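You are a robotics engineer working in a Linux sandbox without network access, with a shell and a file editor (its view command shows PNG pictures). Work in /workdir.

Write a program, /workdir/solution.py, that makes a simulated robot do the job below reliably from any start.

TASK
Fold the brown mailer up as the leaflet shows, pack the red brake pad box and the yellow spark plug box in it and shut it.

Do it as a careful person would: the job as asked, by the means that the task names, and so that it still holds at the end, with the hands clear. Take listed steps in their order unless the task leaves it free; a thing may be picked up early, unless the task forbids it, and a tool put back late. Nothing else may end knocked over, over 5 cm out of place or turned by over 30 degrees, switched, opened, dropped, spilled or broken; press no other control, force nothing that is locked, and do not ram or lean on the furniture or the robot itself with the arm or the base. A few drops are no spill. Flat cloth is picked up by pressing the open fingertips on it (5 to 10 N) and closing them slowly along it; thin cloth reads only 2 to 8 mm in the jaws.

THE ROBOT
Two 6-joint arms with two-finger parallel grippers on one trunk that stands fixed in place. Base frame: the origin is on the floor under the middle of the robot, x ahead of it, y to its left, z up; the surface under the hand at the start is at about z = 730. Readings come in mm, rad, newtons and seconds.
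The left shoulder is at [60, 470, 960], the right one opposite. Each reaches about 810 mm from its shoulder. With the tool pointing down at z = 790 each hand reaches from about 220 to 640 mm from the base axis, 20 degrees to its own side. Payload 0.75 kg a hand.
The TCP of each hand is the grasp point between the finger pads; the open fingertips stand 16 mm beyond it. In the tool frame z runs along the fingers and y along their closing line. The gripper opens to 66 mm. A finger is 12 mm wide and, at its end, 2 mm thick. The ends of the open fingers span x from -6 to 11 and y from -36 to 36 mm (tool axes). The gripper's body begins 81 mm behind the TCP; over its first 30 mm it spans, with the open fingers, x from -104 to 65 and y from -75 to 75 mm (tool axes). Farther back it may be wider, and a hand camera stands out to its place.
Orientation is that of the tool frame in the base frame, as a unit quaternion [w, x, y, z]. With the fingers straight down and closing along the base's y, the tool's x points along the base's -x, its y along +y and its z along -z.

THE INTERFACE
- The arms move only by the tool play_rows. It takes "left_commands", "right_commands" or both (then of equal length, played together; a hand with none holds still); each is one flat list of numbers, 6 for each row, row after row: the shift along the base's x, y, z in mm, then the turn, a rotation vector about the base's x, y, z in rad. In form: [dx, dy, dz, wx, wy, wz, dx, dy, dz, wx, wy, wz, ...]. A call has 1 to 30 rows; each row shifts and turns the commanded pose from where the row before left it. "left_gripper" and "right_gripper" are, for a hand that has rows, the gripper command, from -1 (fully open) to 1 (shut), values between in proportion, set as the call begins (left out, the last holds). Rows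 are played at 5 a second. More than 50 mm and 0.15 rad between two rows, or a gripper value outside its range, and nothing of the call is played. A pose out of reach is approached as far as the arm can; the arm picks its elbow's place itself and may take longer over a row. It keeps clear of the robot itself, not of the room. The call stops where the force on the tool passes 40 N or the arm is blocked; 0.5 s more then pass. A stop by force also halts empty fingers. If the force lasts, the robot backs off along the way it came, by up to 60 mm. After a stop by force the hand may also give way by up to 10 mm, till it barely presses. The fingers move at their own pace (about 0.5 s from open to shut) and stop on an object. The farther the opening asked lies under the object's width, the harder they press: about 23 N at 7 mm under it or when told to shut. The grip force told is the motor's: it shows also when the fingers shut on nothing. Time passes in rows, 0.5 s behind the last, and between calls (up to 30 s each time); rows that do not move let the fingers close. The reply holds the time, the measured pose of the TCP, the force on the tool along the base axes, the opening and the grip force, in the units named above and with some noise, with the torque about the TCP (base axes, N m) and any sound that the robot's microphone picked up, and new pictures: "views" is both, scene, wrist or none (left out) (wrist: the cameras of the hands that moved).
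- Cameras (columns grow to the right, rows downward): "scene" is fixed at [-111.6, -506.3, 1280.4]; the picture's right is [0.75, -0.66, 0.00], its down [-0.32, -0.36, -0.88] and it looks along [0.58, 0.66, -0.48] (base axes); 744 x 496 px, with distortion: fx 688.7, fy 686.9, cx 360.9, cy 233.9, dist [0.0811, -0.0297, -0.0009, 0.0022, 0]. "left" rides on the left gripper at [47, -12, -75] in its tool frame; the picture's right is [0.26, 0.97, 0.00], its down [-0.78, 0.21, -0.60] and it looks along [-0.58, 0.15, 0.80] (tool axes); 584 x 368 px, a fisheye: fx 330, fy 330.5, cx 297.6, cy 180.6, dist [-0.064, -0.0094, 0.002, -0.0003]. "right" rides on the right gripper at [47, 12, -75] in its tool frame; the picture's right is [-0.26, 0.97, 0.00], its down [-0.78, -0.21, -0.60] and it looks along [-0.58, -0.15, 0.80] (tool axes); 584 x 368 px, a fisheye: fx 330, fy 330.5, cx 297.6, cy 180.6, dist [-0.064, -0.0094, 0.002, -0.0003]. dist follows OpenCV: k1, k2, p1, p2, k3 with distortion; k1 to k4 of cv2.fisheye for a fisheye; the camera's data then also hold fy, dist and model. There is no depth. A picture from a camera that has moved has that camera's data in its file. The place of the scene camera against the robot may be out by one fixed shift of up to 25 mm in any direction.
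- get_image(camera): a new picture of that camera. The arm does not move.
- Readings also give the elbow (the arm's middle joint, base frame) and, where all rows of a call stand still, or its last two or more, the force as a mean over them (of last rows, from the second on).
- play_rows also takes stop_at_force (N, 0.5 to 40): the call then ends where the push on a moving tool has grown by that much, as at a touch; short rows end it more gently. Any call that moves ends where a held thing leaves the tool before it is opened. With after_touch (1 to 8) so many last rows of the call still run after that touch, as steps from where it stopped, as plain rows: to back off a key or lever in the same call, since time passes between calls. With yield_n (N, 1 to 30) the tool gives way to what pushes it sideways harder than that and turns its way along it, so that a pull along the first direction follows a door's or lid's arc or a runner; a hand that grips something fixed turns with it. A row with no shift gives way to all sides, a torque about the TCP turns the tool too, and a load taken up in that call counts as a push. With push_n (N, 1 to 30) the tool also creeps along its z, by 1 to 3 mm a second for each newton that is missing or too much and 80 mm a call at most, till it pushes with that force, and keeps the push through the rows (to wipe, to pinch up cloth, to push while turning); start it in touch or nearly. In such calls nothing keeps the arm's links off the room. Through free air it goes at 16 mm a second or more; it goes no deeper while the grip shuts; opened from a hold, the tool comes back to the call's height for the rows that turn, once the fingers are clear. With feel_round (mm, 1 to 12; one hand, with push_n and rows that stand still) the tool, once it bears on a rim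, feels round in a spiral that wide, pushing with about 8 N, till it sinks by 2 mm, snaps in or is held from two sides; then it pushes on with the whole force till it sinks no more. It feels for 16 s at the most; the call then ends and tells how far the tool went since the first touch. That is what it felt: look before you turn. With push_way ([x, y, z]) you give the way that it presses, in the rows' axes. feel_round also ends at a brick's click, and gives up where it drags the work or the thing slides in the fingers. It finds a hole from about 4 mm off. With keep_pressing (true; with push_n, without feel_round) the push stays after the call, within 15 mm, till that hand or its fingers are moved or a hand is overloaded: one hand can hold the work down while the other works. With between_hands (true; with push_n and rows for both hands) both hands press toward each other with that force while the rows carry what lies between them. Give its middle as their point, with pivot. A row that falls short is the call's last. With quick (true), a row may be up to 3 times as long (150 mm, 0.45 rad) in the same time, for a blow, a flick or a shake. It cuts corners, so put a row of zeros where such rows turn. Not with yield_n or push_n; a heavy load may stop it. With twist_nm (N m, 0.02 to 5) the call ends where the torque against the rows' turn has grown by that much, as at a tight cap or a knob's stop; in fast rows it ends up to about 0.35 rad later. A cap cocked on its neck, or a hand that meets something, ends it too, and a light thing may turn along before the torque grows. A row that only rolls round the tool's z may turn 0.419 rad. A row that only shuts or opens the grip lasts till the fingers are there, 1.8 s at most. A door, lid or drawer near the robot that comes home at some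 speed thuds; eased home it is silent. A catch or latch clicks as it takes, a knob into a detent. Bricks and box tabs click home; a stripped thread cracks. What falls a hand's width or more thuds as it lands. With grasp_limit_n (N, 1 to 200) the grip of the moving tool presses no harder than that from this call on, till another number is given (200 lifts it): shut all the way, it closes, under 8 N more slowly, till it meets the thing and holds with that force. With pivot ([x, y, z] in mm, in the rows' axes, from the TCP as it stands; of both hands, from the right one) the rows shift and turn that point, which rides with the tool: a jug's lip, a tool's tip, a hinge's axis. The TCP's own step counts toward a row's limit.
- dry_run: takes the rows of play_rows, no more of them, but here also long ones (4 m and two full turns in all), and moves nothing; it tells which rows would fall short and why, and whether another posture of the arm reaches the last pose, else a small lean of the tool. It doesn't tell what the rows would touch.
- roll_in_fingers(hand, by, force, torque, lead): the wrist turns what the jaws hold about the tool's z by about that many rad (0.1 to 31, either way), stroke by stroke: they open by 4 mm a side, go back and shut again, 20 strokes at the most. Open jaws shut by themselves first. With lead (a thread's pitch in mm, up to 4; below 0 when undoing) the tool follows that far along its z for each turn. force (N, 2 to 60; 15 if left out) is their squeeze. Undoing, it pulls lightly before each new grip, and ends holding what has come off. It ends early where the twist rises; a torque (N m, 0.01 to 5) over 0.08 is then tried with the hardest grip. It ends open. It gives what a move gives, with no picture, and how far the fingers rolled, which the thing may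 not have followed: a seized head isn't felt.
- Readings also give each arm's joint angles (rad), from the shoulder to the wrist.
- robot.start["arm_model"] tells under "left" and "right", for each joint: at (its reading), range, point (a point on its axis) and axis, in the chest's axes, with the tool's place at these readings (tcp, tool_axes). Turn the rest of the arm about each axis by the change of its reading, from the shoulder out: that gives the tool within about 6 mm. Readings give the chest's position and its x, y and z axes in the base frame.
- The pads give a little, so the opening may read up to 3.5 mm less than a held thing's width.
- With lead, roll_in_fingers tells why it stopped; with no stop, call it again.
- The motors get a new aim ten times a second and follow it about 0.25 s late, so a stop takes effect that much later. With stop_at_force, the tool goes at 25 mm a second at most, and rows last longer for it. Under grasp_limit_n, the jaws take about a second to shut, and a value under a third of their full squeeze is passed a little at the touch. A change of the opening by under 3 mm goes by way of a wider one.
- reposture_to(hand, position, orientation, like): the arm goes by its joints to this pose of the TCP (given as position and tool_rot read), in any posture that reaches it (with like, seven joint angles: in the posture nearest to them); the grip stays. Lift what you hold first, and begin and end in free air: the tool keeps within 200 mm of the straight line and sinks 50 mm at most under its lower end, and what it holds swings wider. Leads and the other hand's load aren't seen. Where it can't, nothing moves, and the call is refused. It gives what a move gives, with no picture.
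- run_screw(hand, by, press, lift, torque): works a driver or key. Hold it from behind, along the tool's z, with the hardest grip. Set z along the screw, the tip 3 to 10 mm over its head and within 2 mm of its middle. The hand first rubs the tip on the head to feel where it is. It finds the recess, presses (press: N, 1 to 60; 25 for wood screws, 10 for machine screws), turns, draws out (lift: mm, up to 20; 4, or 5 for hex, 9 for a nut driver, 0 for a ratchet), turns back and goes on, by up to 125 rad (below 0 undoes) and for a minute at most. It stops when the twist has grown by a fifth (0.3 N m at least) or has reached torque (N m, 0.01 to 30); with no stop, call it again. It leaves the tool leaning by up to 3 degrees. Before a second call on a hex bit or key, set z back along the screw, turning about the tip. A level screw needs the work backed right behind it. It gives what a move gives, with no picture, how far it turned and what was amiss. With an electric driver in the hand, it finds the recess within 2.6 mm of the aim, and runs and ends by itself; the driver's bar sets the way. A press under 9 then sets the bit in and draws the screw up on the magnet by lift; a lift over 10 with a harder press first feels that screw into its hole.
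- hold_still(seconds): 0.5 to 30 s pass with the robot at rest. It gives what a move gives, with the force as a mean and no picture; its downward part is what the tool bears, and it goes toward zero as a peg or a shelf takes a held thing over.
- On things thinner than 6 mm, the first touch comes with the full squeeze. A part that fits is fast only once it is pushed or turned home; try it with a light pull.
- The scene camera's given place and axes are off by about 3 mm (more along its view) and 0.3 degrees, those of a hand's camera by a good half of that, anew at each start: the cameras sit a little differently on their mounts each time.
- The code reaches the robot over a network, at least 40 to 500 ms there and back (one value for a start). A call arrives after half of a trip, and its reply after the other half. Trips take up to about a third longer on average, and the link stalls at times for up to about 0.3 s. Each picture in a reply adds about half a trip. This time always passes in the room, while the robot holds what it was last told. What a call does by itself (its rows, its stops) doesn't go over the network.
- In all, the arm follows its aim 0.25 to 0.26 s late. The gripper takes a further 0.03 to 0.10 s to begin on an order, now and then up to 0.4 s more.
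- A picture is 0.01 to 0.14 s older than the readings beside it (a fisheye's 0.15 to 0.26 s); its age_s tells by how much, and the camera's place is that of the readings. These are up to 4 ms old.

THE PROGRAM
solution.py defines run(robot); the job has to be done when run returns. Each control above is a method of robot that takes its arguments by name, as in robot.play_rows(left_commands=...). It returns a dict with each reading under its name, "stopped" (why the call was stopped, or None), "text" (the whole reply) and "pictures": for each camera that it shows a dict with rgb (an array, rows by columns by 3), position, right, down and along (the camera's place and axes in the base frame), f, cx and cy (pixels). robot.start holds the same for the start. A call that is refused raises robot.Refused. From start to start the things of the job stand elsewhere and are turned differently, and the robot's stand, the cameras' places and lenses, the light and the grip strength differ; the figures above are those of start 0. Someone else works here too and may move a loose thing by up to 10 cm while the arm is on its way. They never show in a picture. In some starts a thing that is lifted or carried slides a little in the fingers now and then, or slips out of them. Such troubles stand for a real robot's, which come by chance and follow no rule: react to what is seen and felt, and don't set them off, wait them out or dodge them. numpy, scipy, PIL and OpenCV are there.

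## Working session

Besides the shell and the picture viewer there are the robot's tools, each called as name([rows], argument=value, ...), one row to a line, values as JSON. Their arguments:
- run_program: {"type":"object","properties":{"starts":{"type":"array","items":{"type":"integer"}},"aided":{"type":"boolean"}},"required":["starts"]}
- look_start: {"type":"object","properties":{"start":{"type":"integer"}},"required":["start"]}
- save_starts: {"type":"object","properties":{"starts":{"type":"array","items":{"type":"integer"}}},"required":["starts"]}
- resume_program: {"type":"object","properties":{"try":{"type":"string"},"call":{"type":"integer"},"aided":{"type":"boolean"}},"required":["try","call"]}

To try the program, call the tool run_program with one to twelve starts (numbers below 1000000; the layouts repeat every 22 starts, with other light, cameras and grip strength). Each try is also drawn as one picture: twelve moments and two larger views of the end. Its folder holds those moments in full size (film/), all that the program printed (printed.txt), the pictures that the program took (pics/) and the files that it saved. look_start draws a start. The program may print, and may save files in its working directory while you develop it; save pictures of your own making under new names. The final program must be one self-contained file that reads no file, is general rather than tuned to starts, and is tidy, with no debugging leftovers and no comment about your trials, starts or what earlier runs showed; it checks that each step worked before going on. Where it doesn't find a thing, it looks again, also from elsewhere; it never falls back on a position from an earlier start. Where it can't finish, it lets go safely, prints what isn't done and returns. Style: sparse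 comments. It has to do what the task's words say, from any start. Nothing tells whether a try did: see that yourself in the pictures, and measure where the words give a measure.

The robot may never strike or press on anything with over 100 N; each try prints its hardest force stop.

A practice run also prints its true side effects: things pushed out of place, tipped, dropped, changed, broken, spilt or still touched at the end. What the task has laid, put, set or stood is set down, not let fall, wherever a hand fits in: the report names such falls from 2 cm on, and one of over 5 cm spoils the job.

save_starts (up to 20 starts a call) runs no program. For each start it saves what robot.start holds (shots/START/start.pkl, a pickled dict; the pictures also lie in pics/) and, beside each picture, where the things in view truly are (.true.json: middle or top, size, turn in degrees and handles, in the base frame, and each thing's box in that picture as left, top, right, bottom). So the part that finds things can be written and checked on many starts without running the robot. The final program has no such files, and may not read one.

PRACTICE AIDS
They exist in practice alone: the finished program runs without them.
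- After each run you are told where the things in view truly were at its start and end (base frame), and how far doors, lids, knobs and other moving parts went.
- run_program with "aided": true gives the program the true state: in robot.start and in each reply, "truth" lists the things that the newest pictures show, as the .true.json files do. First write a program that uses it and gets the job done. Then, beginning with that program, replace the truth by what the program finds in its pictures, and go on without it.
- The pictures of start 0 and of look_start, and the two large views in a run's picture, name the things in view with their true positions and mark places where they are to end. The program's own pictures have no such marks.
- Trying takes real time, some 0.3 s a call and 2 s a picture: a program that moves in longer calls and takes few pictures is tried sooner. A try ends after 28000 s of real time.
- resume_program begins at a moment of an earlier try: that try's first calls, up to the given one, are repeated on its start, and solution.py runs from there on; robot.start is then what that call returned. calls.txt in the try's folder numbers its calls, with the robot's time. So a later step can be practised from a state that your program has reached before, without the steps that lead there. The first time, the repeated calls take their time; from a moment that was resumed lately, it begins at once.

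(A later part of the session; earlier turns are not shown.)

```bash
cd /workdir && cat src/vision.py src/debug.py; cat tmp/items.py tmp/items2.py; ls runs 2>/dev/null | tail -3; ls
```

```text
def rim_of(name, step=6):
    """Points along a panel's outline with the way along it and the way out of it."""
    corners = vec(*PANELS[name][3])
    turn = np.sign(cv2.contourArea(corners.astype(np.float32), True))
    rim = []
    for a, b in zip(corners, np.roll(corners, -1, 0)):
        length = np.linalg.norm(b - a)
        n, way = int(length / step), (b - a) / length
        rim += [(*(a + way * length * (i + 0.5) / n), *way, turn * way[1], -turn * way[0]) for i in range(n) if length > 8]
    return np.array(rim).reshape(-1, 3, 2)


def contour_of(corners, step=25):
    corners = vec(*corners)
    return np.vstack([np.linspace(a, b, int(np.linalg.norm(b - a) / step) + 1, endpoint=False) for a, b in zip(corners, np.roll(corners, -1, 0))])


def raised(P, z):
    return np.c_[P, np.full(len(P), z)]


RIM = np.vstack([rim_of(name) for name in PANELS])
RIM_PANEL = np.concatenate([[i] * len(rim_of(name)) for i, name in enumerate(PANELS)])
CONTOURS = [(name, raised(contour_of(PANELS[name][3]), z)) for name in PANELS for z in (0, CARD / 2, CARD)]
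TABLE_MIDDLE = raised(contour_of([(250, -330), (590, -330), (590, 150), (250, 150)]), TABLE)


def placed(M, angles, points, panels):
    T = (M @ np.array(list(panel_poses(angles).values())))[panels]
    return np.einsum('nij,nj->ni', T[:, :3, :3], points) + T[:, :3, 3]


def contours(angles, every=1):
    poses = panel_poses(angles)
    return [apply(poses[name], P) for name, P in CONTOURS[every // 2::every]]


def sample(image, points):
    return map_coordinates(image, [points[..., 1], points[..., 0]], order=1)


class Shot:
    """A picture from a hand's camera, sorted into table, card and the rest by colour relative to the table's."""

    def __init__(self, hand, picture):
        self.hand, self.reading, self.lens = hand, hand.reading, picture
        u, _, vt = np.linalg.svd(np.transpose([picture[k] for k in ('right', 'down', 'along')]))
        self.given = pose(u @ vt, picture['position'])
        self.camera = hand.model.camera(self.reading, self.given)
        rgb = cv2.GaussianBlur(picture['rgb'].astype(np.float32), (0, 0), 0.8) + 4
        a, b, self.light = np.log(rgb[..., 0] / rgb[..., 1]), np.log(rgb[..., 2] / rgb[..., 1]), rgb.mean(2)
        on_table = self.cover(np.eye(4), [TABLE_MIDDLE]).view(bool) & (self.light > 55)
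        counts, aa, bb = np.histogram2d(a[on_table], b[on_table], (26, 38), ((-0.33, -0.07), (-0.4, -0.02)))
        i, j = np.unravel_index(cv2.GaussianBlur(counts, (0, 0), 2).argmax(), counts.shape)
        near = (np.hypot(a - aa[i], b - bb[j]) < 0.05) & on_table
        if near.sum() > 3000:
            hand.green = [np.median(x[near]) for x in (a, b, self.light)]
        a, b = a - hand.green[0], b - hand.green[1]
        self.lit = self.light > 0.42 * hand.green[2]
        self.table = self.lit & (a < 0.09) & (abs(b - 0.25 * a) < 0.085)
        self.card = (self.light > 0.25 * hand.green[2]) & (a > 0.26) & (a < 0.72) & (b < 0.04 - 0.3 * a) & (b > 0.08 - 1.15 * a)
        self.clear = ~self.card & (self.table | (self.light > 0.65 * hand.green[2]) & (a < 0.26))
        bright = self.light > 0.25 * hand.green[2]
        self.paint = {'red': bright & (a > 0.62) & (b > -0.25), 'yellow': bright & (a > 0.2) & (a < 0.58) & (b < -0.55)}
        self.evidence = cv2.GaussianBlur(self.card.astype(np.float32) - self.clear, (0, 0), 0.8)
        self.coarse = cv2.resize(self.evidence, None, fx=0.25, fy=0.25, interpolation=cv2.INTER_AREA)
        self.warmth = rgb[..., 0] - (rgb[..., 1] + rgb[..., 2]) / 2

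    def project(self, P, camera=None):
        Q, lens = apply(inv(self.camera if camera is None else camera), P), self.lens
        r = np.hypot(Q[..., 0], Q[..., 1]) + 1e-9
        angle = np.minimum(np.arctan2(r, Q[..., 2]), 1.7)
        scale = angle * np.polyval([*lens['dist'][3::-1], 1], angle ** 2) / r
        return Q[..., :2] * scale[..., None] * (lens['f'], lens['fy']) + (lens['cx'], lens['cy'])

    def cover(self, M, outlines, shrink=1):
        mask = np.zeros(np.array(self.light.shape) // shrink, np.uint8)
        points = (self.project(np.vstack(outlines), inv(M) @ self.camera) + 0.5) / shrink - 0.5
        for P in np.split((16 * points).astype(np.int32), np.cumsum([len(P) for P in outlines])[:-1]):
            cv2.fillPoly(mask, [P], 1, shift=4)
        return mask

    def edges(self, M, angles, reach):
        """Pairs points on the mailer's outline with the nearest edge of card; also counts the points in view."""
        at = lambda P, z: self.project(placed(M, angles, raised(P, z), RIM_PANEL))
        middle = at(RIM[:, 0], CARD / 2)
        along, out, up = at(RIM[:, 0] + RIM[:, 1], CARD / 2) - middle, at(RIM[:, 0] + RIM[:, 2], CARD / 2) - middle, at(RIM[:, 0], CARD) - middle
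        normal = along[:, ::-1] * (1, -1) / (np.linalg.norm(along, axis=1, keepdims=True) + 1e-9)
        normal *= np.sign((normal * out).sum(1, keepdims=True))
        face = np.sign((normal * up).sum(1))
        start = middle + face[:, None] * up
        cover = self.cover(M, contours(angles)).astype(np.float32)
        free = np.flatnonzero((sample(cover, start + 2.5 * normal) + sample(cover, start + 6 * normal) < 0.3) & (np.linalg.norm(along, axis=1) > 0.25))
        steps = np.arange(-reach - 3, reach + 3.1, 0.5)
        line = start[free, None] + steps[:, None] * normal[free, None]
        evidence, warmth = sample(self.evidence, line), sample(self.warmth, line)
        drop = (warmth[:, 4:-8] - warmth[:, 8:-4]) * (np.minimum(evidence[:, :-12], -evidence[:, 12:]) > 0.3)
        weight = np.maximum(drop, 0) * np.exp(-(steps[6:-6] / (reach + 4)) ** 2)
        near = weight * (abs(steps[6:-6] - steps[6:-6][weight.argmax(1), None]) <= 1.5)
        found = near.max(1) > 2
        offset = (near ** 2 @ steps[6:-6])[found] / (near ** 2).sum(1)[found]
        seen = np.minimum(abs(evidence[:, len(steps) // 2 - 6]), abs(evidence[:, len(steps) // 2 + 6])) > 0.3
        k = free[found]
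        return Edges(raised(RIM[k, 0], CARD / 2 * (1 + face[k])), RIM_PANEL[k], start[k] + offset[:, None] * normal[k], normal[k], RIM_PANEL[free[seen | found]])

    def misses(self, edges, M, angles, camera=None):
        return ((self.project(placed(M, angles, edges.points, edges.panels), camera) - edges.pixels) * edges.normals).sum(1)


Edges = namedtuple('Edges', 'points panels pixels normals seen')


def settle(misses, x, spread, scale, rounds=4):
    """Robust least squares, with x drawn toward zero by its spread. Also gives the information matrix."""
    for _ in range(rounds):
        r = misses(x)
        J = np.transpose([(misses(x + 0.05 * e) - r) / 0.05 for e in np.eye(len(x))])
        w = 1 / (scale ** 2 + r ** 2)
        H = J.T @ (w[:, None] * J) + np.diag(1.0 / spread ** 2)
        x = x - np.linalg.solve(H, J.T @ (w * r) + x / spread ** 2)
    return x, H


def climb(score, x, steps, halvings=4):
    x, best = vec(*x), score(x)
    for size in 0.5 ** np.arange(halvings):
        while True:
            tries = [x + k * size * step for step in np.diag(steps) for k in (1, -1)]
            scores = [score(t) for t in tries]
            if max(scores) <= best:
                break
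            best, x = max(scores), tries[int(np.argmax(scores))]
    return best, x


def overlap(shots, M, outlines):
    return sum(float((shot.cover(M, outlines, 4) * shot.coarse).sum()) for shot in shots)


def search(shots, M, angles, span):
    """The place within span of M where the mailer's shape covers the most card and the least else."""
    outlines = contours(angles, 3)
    score = lambda x: overlap(shots, M @ planar(x), outlines)
    shifts = np.arange(-span, span + 1, 30)
    grid = sorted(product(shifts, shifts, np.arange(-span, span + 1, 40) / 3), key=score)
    return M @ planar(max((climb(score, x, (12, 12, 5)) for x in grid[-4:]), key=lambda c: c[0])[1])


def resect(shot, M):
    """Where the camera stands against the flat blank, with the information matrix; None if the outline doesn't match."""
    origin = inv(M) @ shot.camera
    x = np.zeros(6)
    for reach in (24, 14, 8, 4, 3):
        shot.camera = M @ origin @ twist(x)
        edges = shot.edges(M, {}, reach)
        if len(edges.points) < 50:
            return None
        x, H = settle(lambda x: shot.misses(edges, M, {}, M @ origin @ twist(x)), x, np.full(6, 30.0), max(0.6, reach / 6))
    if (abs(shot.misses(edges, M, {}, M @ origin @ twist(x))) < 1.2).sum() > 0.65 * len(edges.seen):
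        return origin @ twist(x), H


def calibrate(sightings, M):
    """Fits the arm models to sightings (shot, camera against the blank, information); the blank may have been moved once."""
    models = list(dict.fromkeys(shot.hand.model for shot, _, _ in sightings))
    roots = [np.linalg.cholesky(np.linalg.inv(np.linalg.inv(H) + 0.25 * np.eye(6))).T for _, _, H in sightings]
    spread = np.r_[[300] * 6, np.tile(ArmModel.PRIOR, len(models))]

    def misses(x, moved_at):
        errors = dict(zip(models, x[6:].reshape(-1, 18)))
        rows = [root @ untwist(inv(M @ planar(x[3 * (i < moved_at):]) @ camera) @ shot.hand.model.camera(shot.reading, shot.given, errors[shot.hand.model]))
                for i, ((shot, camera, _), root) in enumerate(zip(sightings, roots))]
        return np.r_[np.ravel(rows), x / spread]

    def fit(moved_at, x):
        return least_squares(misses, x, args=(moved_at,), loss='soft_l1', f_scale=2, x_scale=np.minimum(spread, 6), ftol=1e-3, max_nfev=15)
    best = fit(0, np.r_[np.zeros(6), np.ravel([model.x for model in models])])
    if best.cost > 6 * len(sightings):
        best = min([best] + [fit(i, np.r_[best.x[:3], best.x[:3], best.x[6:]]) for i in range(1, len(sightings))], key=lambda f: f.cost)
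    for model, x in zip(models, best.x[6:].reshape(-1, 18)):
        model.x = x
    return M @ planar(best.x), best.cost / len(sightings)


def table_edge(shots):
    """How far the table reaches to the left."""
    ys = np.arange(130, 400)
    grid, step = np.stack(np.meshgrid(np.arange(250, 590, 3), ys, [TABLE]), -1)[:, :, 0], 0
    for shot in shots:
        pixels = shot.project(grid)
        table, beyond = (sample(mask.astype(np.float32), pixels) for mask in (shot.table, ~shot.table & ~shot.card))
        step += (table[:-16] * table[5:-11] * beyond[11:-5] * beyond[16:]).sum(1)
    if step.max() < 100:
        raise Trouble("the table's edge is not seen")
    return ys[8 + np.convolve(step, np.hanning(9), 'same').argmax()] - 2


def scan(shots, M, guess, doubt, span):
    """Tries each doubtful crease at all angles in turn."""
    M, angles = search(shots, M, guess, span), dict(guess)
    score = lambda angles: overlap(shots, M, contours(angles, 3)) - 0.8 * sum(abs(angles[name] - guess[name]) for name in doubt)
    for name in 2 * [name for name in CREASES if name in doubt]:
        angles = max(({**angles, name: a} for a in (angles[name], *range(0, 101, 10))), key=score)
    return score(angles), search(shots, M, angles, 0), angles


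def track(shots, M, guesses, doubt, span):
    """The share of the mailer's outline that the best fit explains, with its place and crease angles."""
    _, M, angles = max((scan(shots, M, guess, doubt, span) for guess in guesses), key=lambda fit: fit[0])
    state = lambda x: (M @ planar(x), {name: angles[name] + d for name, d in zip(CREASES, x[3:])})
    x = np.zeros(3 + len(CREASES))
    for reach in (14, 9, 6, 4, 3):
        edges = [shot.edges(*state(x), reach) for shot in shots]
        misses = lambda x: np.concatenate([shot.misses(e, *state(x)) for shot, e in zip(shots, edges)])
        x, _ = settle(misses, x, np.r_[20, 20, 10, [1.5] * len(CREASES)], max(0.8, reach / 5), 3)
    return ((abs(misses(x)) < 2).sum() / (20 + sum(len(e.seen) for e in edges)), *state(x))


def block(shot, place, size, margin=0):
    """The part of the picture that a block standing at this place covers."""
    a, b = size[0] / 2 + margin, size[1] / 2 + margin
    points = shot.project(apply(place, list(product(np.linspace(-a, a, 3), (-b, b), (0, size[2])))))
    return cv2.fillConvexPoly(np.zeros(shot.light.shape, np.uint8), cv2.convexHull((16 * points).astype(np.int32)), 1, shift=4).view(bool)


def find_box(shot, colour, sizes):
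    """The place and size of the box of this colour that lies on the table, or None."""
    paint, fits = shot.paint[colour], []
    evidence = paint.astype(np.int8) - shot.table
    grid = np.stack(np.meshgrid(np.arange(200, 680, 4), np.arange(-480, 330, 4), [TABLE + 18]), -1).reshape(-1, 3)
    pixels = shot.project(grid)
    _, _, stats, centres = cv2.connectedComponentsWithStats(cv2.morphologyEx(paint.astype(np.uint8), cv2.MORPH_CLOSE, np.ones((7, 7))))
    for centre, size in product(centres[1:][stats[1:, cv2.CC_STAT_AREA] > 150], sizes):
        x, y, _ = grid[np.linalg.norm(pixels - centre, axis=1).argmin()]
        score = lambda p: int(evidence[block(shot, flat(*p), size)].sum())
        place = flat(*climb(score, max(((x, y, yaw) for yaw in range(0, 180, 15)), key=score), (6, 6, 8), 5)[1])
        inside = block(shot, place, size)
        ring = block(shot, place, size, 9) & ~block(shot, place, size, 3)
        if inside.any() and ring.any():
            share = [mask[part].mean() for part in (inside, ring) for mask in (paint, shot.table)]
            if share[0] > 0.35 and share[1] < 0.08 and share[2] < 0.06 and share[3] > 0.35:
                fits.append((share[0] - 3 * share[1] - 3 * share[2] + 0.06 * (size == sizes[0]), place, size))
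    return max(fits, key=lambda fit: fit[0])[1:] if fits else None


def neighbours(shot, place, size):
    """Points round a box where the picture leaves room for a tall thing."""
    other = (shot.lit & ~shot.table & ~block(shot, place, size, 4)).astype(np.float32)
    grid = np.array(list(product(range(-70, 71, 7), repeat=2)))
    low, high = (apply(place, raised(grid, z)) for z in (5, 42))
    return high[sample(other, shot.project(low)) * sample(other, shot.project(high)) > 0.9]


import pickle, json, os, sys, copy
np.set_printoptions(precision=1, suppress=True, linewidth=200)
LOG = open('log.txt', 'w')
def say(*a): print(*a, file=LOG, flush=True)
SHORT = {'front wall':'F','back wall':'B','left front ear':'lfe','right front ear':'rfe','left back ear':'lbe','right back ear':'rbe','left outer wall':'lo','right outer wall':'ro','left wall top':'lt','right wall top':'rt','left inner wall':'li','right inner wall':'ri','lid':'lid','left lid wing':'lw','right lid wing':'rw','tuck flap':'tuck'}
def truth_dict(r):
    return {SHORT[t['name'][13:]]: t['now'] for t in r.get('truth', []) if 'now' in t and t['name'][13:] in SHORT}
def truth_pose(r):
    T = {t['name']: t for t in r.get('truth', [])}
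    if 'brown mailer' not in T: return None
    m = T['brown mailer']; A, B = [(0, 0)], [m['centre'][:2]]
    PP = panel_poses({LONG[k]: v for k, v in truth_dict(r).items()})
    for k, t in T.items():
        n = LONG.get(SHORT.get(k[13:]))
        if n and all(p == 'floor' or 'brown mailer ' + FULL[p] in T for p in chain(n)):
            A.append(apply(PP[n], (*PIVOT[n], 1.5))[:2]); B.append(t['pivot'][:2])
    from scipy.optimize import least_squares
    a0 = np.radians(m['yaw'] + 90); A, B = np.array(A), np.array(B)
    def res(x): return np.r_[np.ravel(A @ rot(EZ * x[2])[:2, :2].T + x[:2] - B), (x[2] - a0) * 57]
    x = least_squares(res, [*m['centre'][:2], a0], loss='soft_l1').x
    return pose(rot(EZ * x[2]), (*x[:2], 730))
LONG = dict(F='front', B='back', lid='lid', tuck='tuck', **{s[0] + k: s + ' ' + v for s in HANDS for k, v in dict(fe='front ear', be='back ear', o='outer', t='top', i='inner', w='wing').items()})
FULL = {LONG[v]: k for k, v in SHORT.items()}
def chain(n): return [] if n == 'floor' else [PANELS[n][0]] + chain(PANELS[n][0])
PIVOT = {n: PANELS[n][1] for n in CREASES}
for s_ in HANDS:
    PIVOT[s_ + ' front ear'] = (-80.7, 90 * SIGN[s_]); PIVOT[s_ + ' back ear'] = (80.7, 90 * SIGN[s_]); PIVOT[s_ + ' wing'] = (158, WING_V * SIGN[s_])
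LAST, COUNT, FAULTS = {}, {}, {}
def truth_line(r):
    out = ['M%d,%d,%d %d t%d' % (*t['centre'], t['yaw'] + 90, t['tilt']) for t in r.get('truth', []) if t['name'] == 'brown mailer']
    if out == LAST.get('M'): out = []
    elif out: LAST['M'] = out
    return ' '.join(out + ['%s=%.0f' % kv for kv in sorted(truth_dict(r).items()) if abs(kv[1] - LAST.get(kv[0], 0)) > .9 and not LAST.update([kv])])
class DebugRig(Rig):
    def __init__(self, robot, state=None):
        super().__init__(robot)
        self.log, self.G, self.quiet = [robot.start], np.eye(4), 0
        if state:
            old = pickle.load(open('/workdir/runs/%s/log.pkl' % state[0], 'rb')); r = old[state[1]]
            self.log, self.G = [None] * state[1] + [r], old[-1]['G']
            for h in self.hands:
                h.__dict__.update({k: v for k, v in r['hands'][h.name].items() if k != 'x'}); h.model.x = old[-1]['x'][h.name]
            self.clicks = r.get('clicks', 0)
    def true_pose(self):
        for r in self.log[::-1]:
            M = r and truth_pose(r)
            if M is not None: return self.G @ M
    def noted(self, paths):
        waiting = not paths; shown = paths or [h for h in self.hands if h.now[2, 3] < 900]
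        r = dict(self.reply, clicks=self.clicks); self.log.append(r); job = self.job
        for c, p in r['pictures'].items(): cv2.imwrite('c%d_%s.png' % (len(self.log) - 1, c), p['rgb'][:, :, ::-1])
        r['hands'] = {h.name: dict({k: copy.deepcopy(v) for k, v in h.__dict__.items() if k != 'model'}, x=h.model.x.copy()) for h in self.hands}
        r['job'] = {k: copy.deepcopy(v) for k, v in job.__dict__.items() if k not in ('rig', 'L', 'R', 'shots')}
        Mt = self.true_pose(); Mi = inv(job.M if Mt is None else Mt)
        s = ' | '.join('%s %s d%s F%s o%.0f g%.0f' % (h.name[0], (Mi @ h.now)[:3, 3], ((Mi @ h.now)[:3, 3] - (Mi @ h.aim)[:3, 3]).round().astype(int), (vec(*r[h.name + '_contact_force']) @ job.M[:3, :3]).round().astype(int), h.opening, r[h.name + '_gripper_force']) for h in shown)
        extra = [(k[:5] + ':' + str(r[k]))[:110] for k in r if 'reach' in k or 'sound' in k or 'hear' in k]
        f = sys._getframe(2)
        while f.f_code.co_name in ('call', 'go', 'play', 'travel', 'shoot', '<lambda>', '<listcomp>', 'wait', 'pinch', 'follow'): f = f.f_back
        r['where'] = f.f_code.co_name
        if r['where'] == 'sight' and not r['stopped'] and not extra: return
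        key = r['where'], list(paths)[0].name[0] if paths else 'w'
        COUNT[key] = COUNT.get(key, 0) + 1
        say(len(self.log) - 1, r['where'], ' '.join(s.split()), (r['stopped'] or '')[:75], *extra, truth_line(r))
        fault = FAULTS.get((*key, COUNT[key]))
        if fault: say('# FAULT', key); fault(self)
    def save(self):
        self.log[-1].update(G=self.G, x={h.name: h.model.x for h in self.hands})
        pickle.dump(self.log, open('log.pkl', 'wb'))
        pickle.dump([r and np.r_[r['left_position'], r['right_position']] for r in self.log], open('index.pkl', 'wb'))
class Debug:
    def withdraw(self):
        say('# trouble', str(sys.exc_info()[1])[:60]); super().withdraw()
    def survey(self):
        if OFFLINE: return
        super().survey()
        if 'truth' in self.rig.reply:
            self.rig.G = np.eye(4); self.rig.G = self.M @ inv(self.rig.true_pose())
        say('# edge %d' % self.edge, self.rig.G[:2, 3], self.L.model.x[12:15], self.R.model.x[12:15])
    def true_item(self, name):
        from_ = [r for r in self.rig.log[::-1] if r] if not OFFLINE else [{'truth': truth(LAYOUT).values()}]
        t = [t for r in from_ for t in r.get('truth', []) if t['name'].startswith(name)][0]
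        return self.rig.G @ flat(*t['centre'][:2], t['yaw'] + 90)
    def true_angles(self):
        out = {}
        for r in self.rig.log: out.update({LONG[k]: v for k, v in truth_dict(r or {}).items()})
        return out
    def look(self, doubt=()):
        if OFFLINE:
            for h in sorted(self.rig.hands, key=lambda hand: hand.aim[2, 3]): self.shoot(h, self.outlook(h))
            return
        super().look(doubt); Mt, A = self.rig.true_pose(), self.true_angles()
        say('# M', vec(*self.M[:2, 3], yaw_of(self.M)), '' if Mt is None else 'err%s' % vec(*(inv(Mt) @ self.M)[:2, 3], yaw_of(inv(Mt) @ self.M)),
            ' '.join('%s=%.0f' % (SHORT[FULL[k]], v) + ('/%.0f' % A[k] if k in A else '') for k, v in self.angles.items() if (k in doubt or k in WALLS or abs(v - A.get(k, v)) > 7) and max(abs(v), abs(A.get(k, 0))) > 2))
        self.rig.log[-1]['job'] = {k: copy.deepcopy(v) for k, v in self.__dict__.items() if k not in ('rig', 'L', 'R', 'shots')}
def traced(f, show):
    def g(*a, **k):
        out = f(*a, **k); say('#', f.__name__, show(out)); return out
    return g
track = traced(track, lambda o: 'q%.2f' % o[0])
calibrate = traced(calibrate, lambda o: 'misfit %.1f' % o[1])
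find_box = traced(find_box, lambda o: o and (vec(*o[0][:2, 3], yaw_of(o[0])), o[1]))
OFFLINE = False
def run(robot):
    global STATE, FIRST
    if STATES:
        key = lambda r: np.r_[r['left_position'], r['right_position']]
        index = lambda run: pickle.load(open('/workdir/runs/%s/index.pkl' % run, 'rb'))
        *STATE, FIRST = min(STATES, key=lambda s: np.abs(index(s[0])[s[1]] - key(robot.start)).sum())
        print('resumed', STATE, np.abs(index(STATE[0])[STATE[1]] - key(robot.start)).max().round(1))
    rig = DebugRig(robot, STATE)
    job = type('J', (Debug, Job), {})(rig); rig.job = job
    if STATE: job.__dict__.update(rig.log[-1]['job'])
    try: script(job)
    except Trouble as e: say('# TROUBLE', e); print('trouble', e, len(rig.log))
    except Exception as e:
        import traceback; say(traceback.format_exc()); print('CRASH', repr(e)[:100], len(rig.log))
    finally: rig.save()
exec(open('/workdir/tmp/v.py').read())
src=open('/workdir/src/debug.py').read(); exec(src[src.index('SHORT ='):src.index('LAST, COUNT')])
for run in sorted(sum((glob.glob('/workdir/runs/%s_*'%a) for a in sys.argv[1:]),[])):
    log=load(os.path.basename(run)); last={}; out={'red b':[],'yello':[]}
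    for i,r in enumerate(log):
        if not r or 'where' not in r or i<190: continue
        T={t['name'][:5]:t for t in r.get('truth',[]) if t['name'].startswith(('red brake','yellow spark'))}
        if not T: continue
        M=truth_pose(r)
        if M is None: continue
        for k,t in T.items():
            p=apply(inv(M),t['centre'])
            if abs(p[1])<90 and abs(p[0])<55 and p[2]<16:
                x=vec(p[0],p[1],(t['yaw']+90-yaw_of(M)+45)%90-45)
                if k not in last or abs(x-last[k]).max()>2.5: last[k]=x; out[k].append('%s(%d,%d,%d)'%(r['where'][:4],*x.round()))
    print(run[-3:],'R',*out['red b'],' Y',*out['yello'])
exec(open('/workdir/tmp/v.py').read())
src=open('/workdir/src/debug.py').read(); exec(src[src.index('SHORT ='):src.index('LAST, COUNT')])
print('per pack call: yellow centre along its length relative to fingertips (tool x, horizontal) / v of tips / v of box')
for run in sorted(sum((glob.glob('/workdir/runs/%s_*'%a) for a in sys.argv[1:]),[])):
    log=load(os.path.basename(run)); out=[]; G=log[-1]['G']
    idx=[i for i,r in enumerate(log) if r and r.get('where')=='pack']
    if not idx: continue
    idx=[i for i in idx if i>idx[-1]-10]; Y=None; M=None
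    for i in range(idx[0]-8,idx[-1]+1):
        r=log[i]
        for t in r.get('truth',[]):
            if t['name'].startswith('yellow spark'): Y=t; age=i
        m=truth_pose(r); M=G@m if m is not None else M
        if i not in idx[1:] : continue
        h=Hand('right',r); h.model.x=log[-1]['x']['right']; T=h.now; c=apply(G,Y['centre']); x=unit(T[:3,0]*(1,1,0))
        aim=r['hands']['right']['aim']
        out.append(('%+.0f'%((c-T[:3,3])@x) if age==i else '?')+('(%.0f/%.0f z%.0f t%.0f)'%(apply(inv(M),T[:3,3])[1],apply(inv(M),aim[:3,3])[1],T[2,3]-730,Y['tilt']) if i in idx[5:8] else ''))
    print(run[-3:],*out)
063_start167
063_start168
063_start173
dev.py
lg.sh
log.txt
mk.sh
mont.py
pics
runs
shots
sm.sh
solution.py
src
src_056
src_060
src_062
st.sh
start0
tmp
```

```bash
cd /workdir && python3 tmp/items.py 063 062; python3 tmp/items2.py 063 062; cat lg.sh sm.sh st.sh; grep -n "pack" runs/063_start155/log.txt | cut -c1-170
```

```text
133 R pack(2,-41,0) pack(6,-41,0) let_(9,-40,0) shut(6,-41,0)  Y pack(-2,28,1) hold(-2,25,0) shut(-2,28,1) shut(-5,28,1) shut(-8,27,1)
134 R  Y
138 R pack(6,-39,0) pack(10,-38,3) hold(10,-40,5) shut(6,-40,4)  Y pack(-4,30,0) with(-6,30,0) shut(-9,30,1) with(-12,30,1)
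139 R pack(5,-41,7) pack(8,-39,7)  Y pack(-2,27,-1) shut(-4,29,-2)
142 R pack(5,-42,0) pack(8,-41,1) fold(8,-39,0) crea(10,-39,0)  Y pack(-4,29,1)
144 R pack(5,-39,1) pack(9,-39,1) shut(6,-41,1)  Y pack(0,32,1) shut(-2,31,0) look(-5,31,1)
145 R pack(3,-40,1) pack(8,-40,2)  Y pack(-2,27,2)
147 R pack(3,-41,1) shut(0,-42,0) look(-2,-42,1)  Y pack(-4,29,0) fold(-5,26,0) shut(-8,28,0) shut(-12,28,2) shut(-14,27,3)
148 R  Y
149 R pack(3,-38,0) pack(6,-38,1)  Y pack(-3,29,0)
150 R pack(2,-41,0) pack(5,-41,1)  Y pack(-3,29,2)
153 R pack(4,-39,-2) shut(1,-39,-3) with(-1,-39,-2)  Y fold(-2,29,-4) shut(-7,30,-3) shut(-11,29,-2) shut(-14,30,0)
154 R pack(1,-41,0)  Y pack(-7,33,-1)
155 R pack(3,-40,0)  Y pack(-7,39,-1) shut(-10,39,-2)
156 R pack(2,-38,-6) pack(7,-38,-4) let_(10,-40,-4)  Y pack(0,30,-2) crea(2,28,-2)
157 R pack(2,-39,-2) pack(5,-39,-2)  Y pack(-2,28,-1)
159 R pack(4,-39,-1) fold(1,-39,-1) shut(4,-40,-1)  Y pack(-7,35,-2)
161 R pack(3,-41,-4) pack(8,-41,-3) crea(9,-38,-3)  Y pack(-3,30,0)
162 R pack(5,-40,0) pack(8,-39,1)  Y pack(-2,28,0)
164 R pack(-2,-42,0) shut(-1,-45,0)  Y pack(-5,36,-3)
166 R pack(1,-43,-1)  Y pack(-5,36,-2)
167 R  Y
168 R pack(4,-37,1) pack(3,-40,3) pack(6,-40,3)  Y pack(-3,28,-1)
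173 R pack(4,-40,0) pack(8,-41,1)  Y pack(-2,31,1)
per pack call: yellow centre along its length relative to fingertips (tool x, horizontal) / v of tips / v of box
133 -1 -2 -2 -4 -3(29/33 z107 t13) -3(36/33 z21 t12) -2(30/28 z17 t12) -0 -6
138 +0 -0 +0 -0 -0(33/33 z20 t12) +0(30/27 z18 t12) +1(30/28 z17 t0) -6
139 +1 -1 -1 -2 -1(32/32 z113 t12) -1(32/32 z19 t11) -1(29/26 z15 t12) -0 -6
142 -0 +1 +1 +2 +1(35/32 z21 t12) +1(28/27 z15 t12) +2(27/28 z14 t0) -5
144 +2 +2 +1 +1 +1(33/34 z113 t11) +1(36/34 z19 t12) +1(31/29 z15 t12) +2 -5
145 -0 -0 +0 -1 -0(33/33 z112 t10) -1(32/33 z20 t10) -1(28/27 z13 t9) +0 -8
147 +4 -1 -0 -0 -1(28/33 z105 t12) -1(37/33 z25 t12) -0(29/27 z16 t11) +1 -2
149 +1 -1 -1 +0 +0(35/33 z114 t12) -1(32/33 z18 t12) -1(29/27 z14 t12) +0 -7
150 -3 -1 -1 -0 -1(33/33 z108 t16) -1(34/34 z22 t15) -1(30/27 z15 t15) -1 -7
153 +1 +2 +2 +2 +1(27/23 z26 t17) +0(27/21 z25 t19) +5(22/21 z20 t15) +3
154 -2 -1 -2 -2 -2(30/33 z110 t9) -2(35/33 z21 t10) -2(34/28 z20 t10) -0 -4
155 +0 +2 +1 +1 +3(29/33 z109 t11) +4(36/33 z22 t12) +3(34/29 z19 t12) +4 -0
156 -5 +2 +1 +5 +2(25/32 z103 t12) +1(33/33 z19 t12) +2(28/27 z12 t12) +2 -6
157 +2 -0 +1 -0 -0(35/33 z22 t12) -0(28/27 z13 t12) +0(28/27 z14 t0) -7
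159 -1 -2 -1 -1 -0(34/33 z20 t11) -0(35/27 z19 t12) +1(35/28 z20 t0) -3
161 -2 +0 +0 -0 -0(37/33 z113 t12) -0(31/33 z20 t12) -0(30/27 z15 t12) +1 -5
162 -1 -1 -1 -1 -1(33/33 z113 t12) -1(31/33 z20 t11) -1(28/27 z14 t12) +1 -7
164 +1 +2 +2 +2 +2(35/32 z23 t13) +1(35/32 z16 t12) +3(33/32 z16 t0) -3
166 +1 +1 +1 +0 +1(34/33 z110 t12) +1(33/33 z21 t12) +0(35/28 z21 t12) +1 -3
168 -1 -0 -1 -1 +0(31/32 z111 t12) -1(35/32 z20 t12) +0(29/27 z14 t12) +1 -5
173 -1 +0 +0 +1 +2(34/33 z21 t12) +2(28/27 z14 t12) +2(29/27 z14 t0) -3
# lg.sh RUN FROM TO [width]
cd /workdir; awk -v a=$2 -v b=$3 '($1>=a && $1<=b && $1!="#") || ($1=="#" && on) {print; on=1; next} {on=0}' runs/$1/log.txt | sed 's/\.[0-9]*\([] ]\)/\1/g; s/\[ */[/g; s/ \]/]/g; s/ g0 / /; s/-0\b/0/g; s/  */ /g' | cut -c1-${4:-160}
# sm.sh RUN... : the looks of each step on one line
cd /workdir; for r in "$@"; do echo "== $r"; awk '$1!="#"{n=$1} $1=="#"{if($2=="STEP") printf "\n%s@%s:", $3, n; else printf " %s", $0}' runs/$r/log.txt | sed 's/# track //g; s/# //g; s/  */ /g; s/\[ /[/g; s/err\[-\?0\.[0-9]* -\?0\.[0-9]* -\?0\.[0-9]* *\]//g; s/array//g; s/\.[0-9]*\([] ,]\)/\1/g' | sed 's/q0 /q /g' | cut -c1-${W:-330}; echo; done
# st.sh RUN... : call number at which each step begins
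cd /workdir; for r in "$@"; do echo -n "$r "; awk '$1!="#"{n=$1} $2=="STEP"{printf "%s@%s ", $3, n}' runs/$r/log.txt; echo; done
242:225 pack r [ 143. -253.3 50.8] d[4 1 2] F[-8 -6 3] o62 g0  
243:226 pack r [ 143.3 -254.4 11.8] d[5 0 3] F[-7 -6 3] o62 g0  
244:227 pack r [ 136.7 -253.8 7.5] d[-2 0 -2] F[1 1 5] o46 g16  
245:228 pack r [ 134.2 -253.1 87.3] d[-4 1 -7] F[ 3 1 -6] o46 g16  
246:229 pack r [-20.7 -39.1 108.9] d[-2 -3 -1] F[ -4 -13 0] o46 g16  
247:230 pack r [ 3.2 -34.1 20.6] d[ 0 2 -1] F[-3 -8 3] o46 g16  
248:231 pack r [ 2.9 -40.2 13.5] d[ 0 2 -2] F[ 6 17 -5] o46 g16  M364,39,731 -4 t0
249:232 pack r [ 4.1 -40.5 13.6] d[ 1 1 -2] F[ 4 14 -5] o52 g0  M364,39,732 -3 t0
250:233 pack r [-19.6 -35.7 107.3] d[-1 0 -3] F[ 0 3 -5] o52 g0  
261:239 pack r [ 210.4 -167.8 49.7] d[1 1 1] F[2 1 2] o39 g0  
262:240 pack r [ 210.1 -168.2 10.4] d[1 1 1] F[-10 -9 4] o39 g0  
263:241 pack r [ 210.7 -168.4 9.2] d[1 1 0] F[3 1 1] o23 g16  
264:242 pack r [ 207.4 -171. 87. ] d[-2 -2 -7] F[ 2 3 -7] o23 g16  
265:243 pack r [-16.4 -82.5 149.6] d[-1 -1 -6] F[-1 -6 -2] o23 g16  
266:244 pack r [-30.1 29.4 108.5] d[ 1 -3 -1] F[ -6 -12 0] o23 g16  
267:245 pack r [-7.6 36. 21.5] d[1 3 1] F[-3 -7 3] o23 g15  
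268:246 pack r [-8.7 34.4 18.7] d[-2 6 4] F[ 6 15 -2] o23 g15  M362,37,732 -3 t0
269:247 pack r [-6.2 35. 18.1] d[0 4 4] F[ 5 12 -2] o30 g0  M362,35,731 -2 t0
270:248 pack r [-28. 38.1 102.2] d[-2 -2 -7] F[ 1 1 -6] o30 g0  M360,33,731 -1 t0
```

```bash
cd /workdir; cat tmp/off.py
```

```text
# offline run of script(): ideal tracking, reports reach / limits / keep-out / hand-hand trouble
import sys,os; os.chdir('/workdir/tmp')
exec(open('/workdir/tmp/chk.py').read())
exec(open('/workdir/solution.py').read().replace('class Hand:','class Hand:',1))
from dev import start
OFFLINE=True
PANELCHECK=[a for a in sys.argv[2:]]; VERB='v' in PANELCHECK
class Off(Rig):
    def play(self,paths,grips=None,free=(),still=0,views='none',**o):
        self.reply['pictures']=dict(left=0,right=0)
        for h,g in (grips or {}).items(): h.grip=g
        f=sys._getframe(1)
        while f.f_code.co_name in('go','travel','shoot','pinch','follow'): f=f.f_back
        name=f.f_code.co_name+':%d<'%f.f_lineno+f.f_back.f_code.co_name; worst=self.W.setdefault(name if VERB else name.split(':')[0]+'<%d'%f.f_back.f_lineno,{})
        def note(k,v,lim):
            if v<lim and v<worst.get(k,1e9): worst[k]=v
        if 'grasp_limit_n' in o: self.held=o['grasp_limit_n']==18
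        n=max(len(p) for p in paths.values()); self.t+=(n+still)*.2+.8
        for i in range(n):
            for h,p in paths.items():
                h.aim=p[min(i,len(p)-1)]; h.holding=True; h.reading=h.goal=h.aim@inv(TIP); h.opening=max(33*(1-h.grip),getattr(self.job,'width',2) if o.get('grasp_limit_n')==18 or getattr(self,'held',0) else 2)
                q,sp=joints_for(h.name,h.reading); ('q' in PANELCHECK and i==len(p)-1) and print(name,h.name[0],np.degrees(q).round()); note(h.name[0]+' reach',sp,10)
                lim=np.minimum(q-LIMITS[:,0],LIMITS[:,1]-q); note(h.name[0]+' limit%d'%(lim.argmin()+1),lim.min()*57,6); note(h.name[0]+' wrist',q[4]*57,15)
                for k,v in parts(h.name,h.opening).items():
                    W=apply(h.aim,cloud(h.name,h.opening)[k][0]); note(h.name[0]+' base '+k,np.maximum(W[:,0]-179,W[:,2]-838).min(),8)
                    if k[0]!='f': note(h.name[0]+' table '+k,np.maximum(W[:,2]-730,W[:,1]-self.job.edge).min(),15)
            if (i%3==0 or i==n-1) and np.linalg.norm(self.left.aim[:3,3]-self.right.aim[:3,3])<330:
                Tl,Tr=self.left.aim,self.right.aim
                for k,c in cloud('left',self.left.opening).items():
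                    for k2,c2 in cloud('right',self.right.opening).items():
                        note('hands %s/%s'%(k,k2),max(sdist(apply(inv(Tr)@Tl,c[0]),c2),sdist(apply(inv(Tl)@Tr,c2[0]),c)),20)
            if (i%2==0 or i==n-1) and not name.startswith(('drag','carry','stand_wall','straighten')):
                PP=panel_poses(self.job.angles)
                for h in paths:
                    if getattr(self.job,'load',None) is not None:
                        bx=boxpts((-43,43),(-23,23),(0,22)); c=(bx,ConvexHull(bx).equations)
                        for pn in PANELS: note('load/%s'%(pn.replace(' ','_')),sdist(apply(inv(h.aim@self.job.load)@self.job.M@PP[pn],PC[pn]),c)-1.5,8)
                    for k,c in cloud(h.name,h.opening).items():
                        if k[0]=='f' and 'f' not in PANELCHECK and not name.split('<')[0].startswith(('pack','park')): continue
                        for pn in PANELS: note('%s %s/%s'%(h.name[0],k,pn.replace(' ','_')),sdist(apply(inv(h.aim)@self.job.M@PP[pn],PC[pn]),c)-1.5,5 if k[0]!='f' else -1)
        for h,p in paths.items():
            if h.name=='right':
                for G in p[::2]+p[-1:]:
                    if G[2,3]<860:
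                        for tn,(T,t) in THINGS.items():
                            if name.startswith('pack') and tn.startswith(('red brake','yellow spark')) and np.linalg.norm(T[:2,3]-G[:2,3])<45 or np.linalg.norm(T[:2,3]-G[:2,3])>250: continue
                            if tn.startswith(('red brake','yellow spark')) and self.job.angles['tuck']>5: continue
                            a,b,c=t['size']; bx=boxpts((-b/2,b/2),(-a/2,a/2),(0,c)); hull=(bx,ConvexHull(bx).equations)
                            for k,cl in cloud(h.name,h.opening).items(): note('thing %s/%s'%(k[0],tn[:6]),sdist(apply(inv(T)@G,cl[0]),hull),8)
        if 'raise_flap' in name or 'carry' in name or 'fold_ear' in name:
            rim=apply(self.job.M@panel_poses(self.job.angles)['right inner'],PC['right inner'])
            for tn,(T,t) in THINGS.items():
                a,b,c=t['size']; bx=boxpts((-b/2,b/2),(-a/2,a/2),(0,c)); note('flap/'+tn[:6],sdist(apply(inv(T),rim),(bx,ConvexHull(bx).equations)),15)
        return True
def find_box(shot,c,sizes):
    job.width=sizes[0][1]; return job.true_item(c+(' brake' if c=='red' else ' spark')),sizes[0]
neighbours=lambda *a: np.zeros((0,3))
Off.wait=lambda s,t: None
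class Shot:
    def __init__(s,*a): pass
EDGE={5:240,6:245,14:245,19:245,12:188}
Hand.pressing=lambda s,G,f: G
class Fake:
    def __init__(s,k): s.start=start(k)
    def hold_still(s,seconds): pass
ALL={}
for LAYOUT in (range(22) if sys.argv[1]=='all' else map(int,sys.argv[1].split(','))):
    rig=Off(Fake(LAYOUT)); rig.t=0; rig.W={}; rig.G=np.eye(4); rig.reply=dict(rig.reply)
    job=type('J',(Debug,Job),{})(rig); job.M=layout(LAYOUT); rig.job=job; job.edge=EDGE.get(LAYOUT,290)
    THINGS={n+str(i):(flat(*t['centre'][:2],t['yaw']+90),t) for i,(n,t) in enumerate(truth(LAYOUT).items()) if not n.startswith('brown') and 'centre' in t and 'size' in t and t['centre'][2]>700}
    if STATE and 'r' in PANELCHECK:
        r=pickle.load(open('/workdir/runs/%s/log.pkl'%STATE[0],'rb'))[STATE[1]]; job.__dict__.update(r['job'])
        for h in rig.hands: h.__dict__.update({k:v for k,v in r['hands'][h.name].items() if k!='x'})
    else:
        for h in rig.hands: h.aim=job.outlook(h,265)
    script(job)
    for n,w in rig.W.items():
        for k,v in w.items(): ALL.setdefault(n,{}).setdefault(k,[]).append((v,LAYOUT))
for n,w in ALL.items():
    if w: print(n,' '.join('[%s %d @%d x%d]'%(k,*min(v),len(v)) for k,v in w.items()))
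print('time %d'%rig.t)
```

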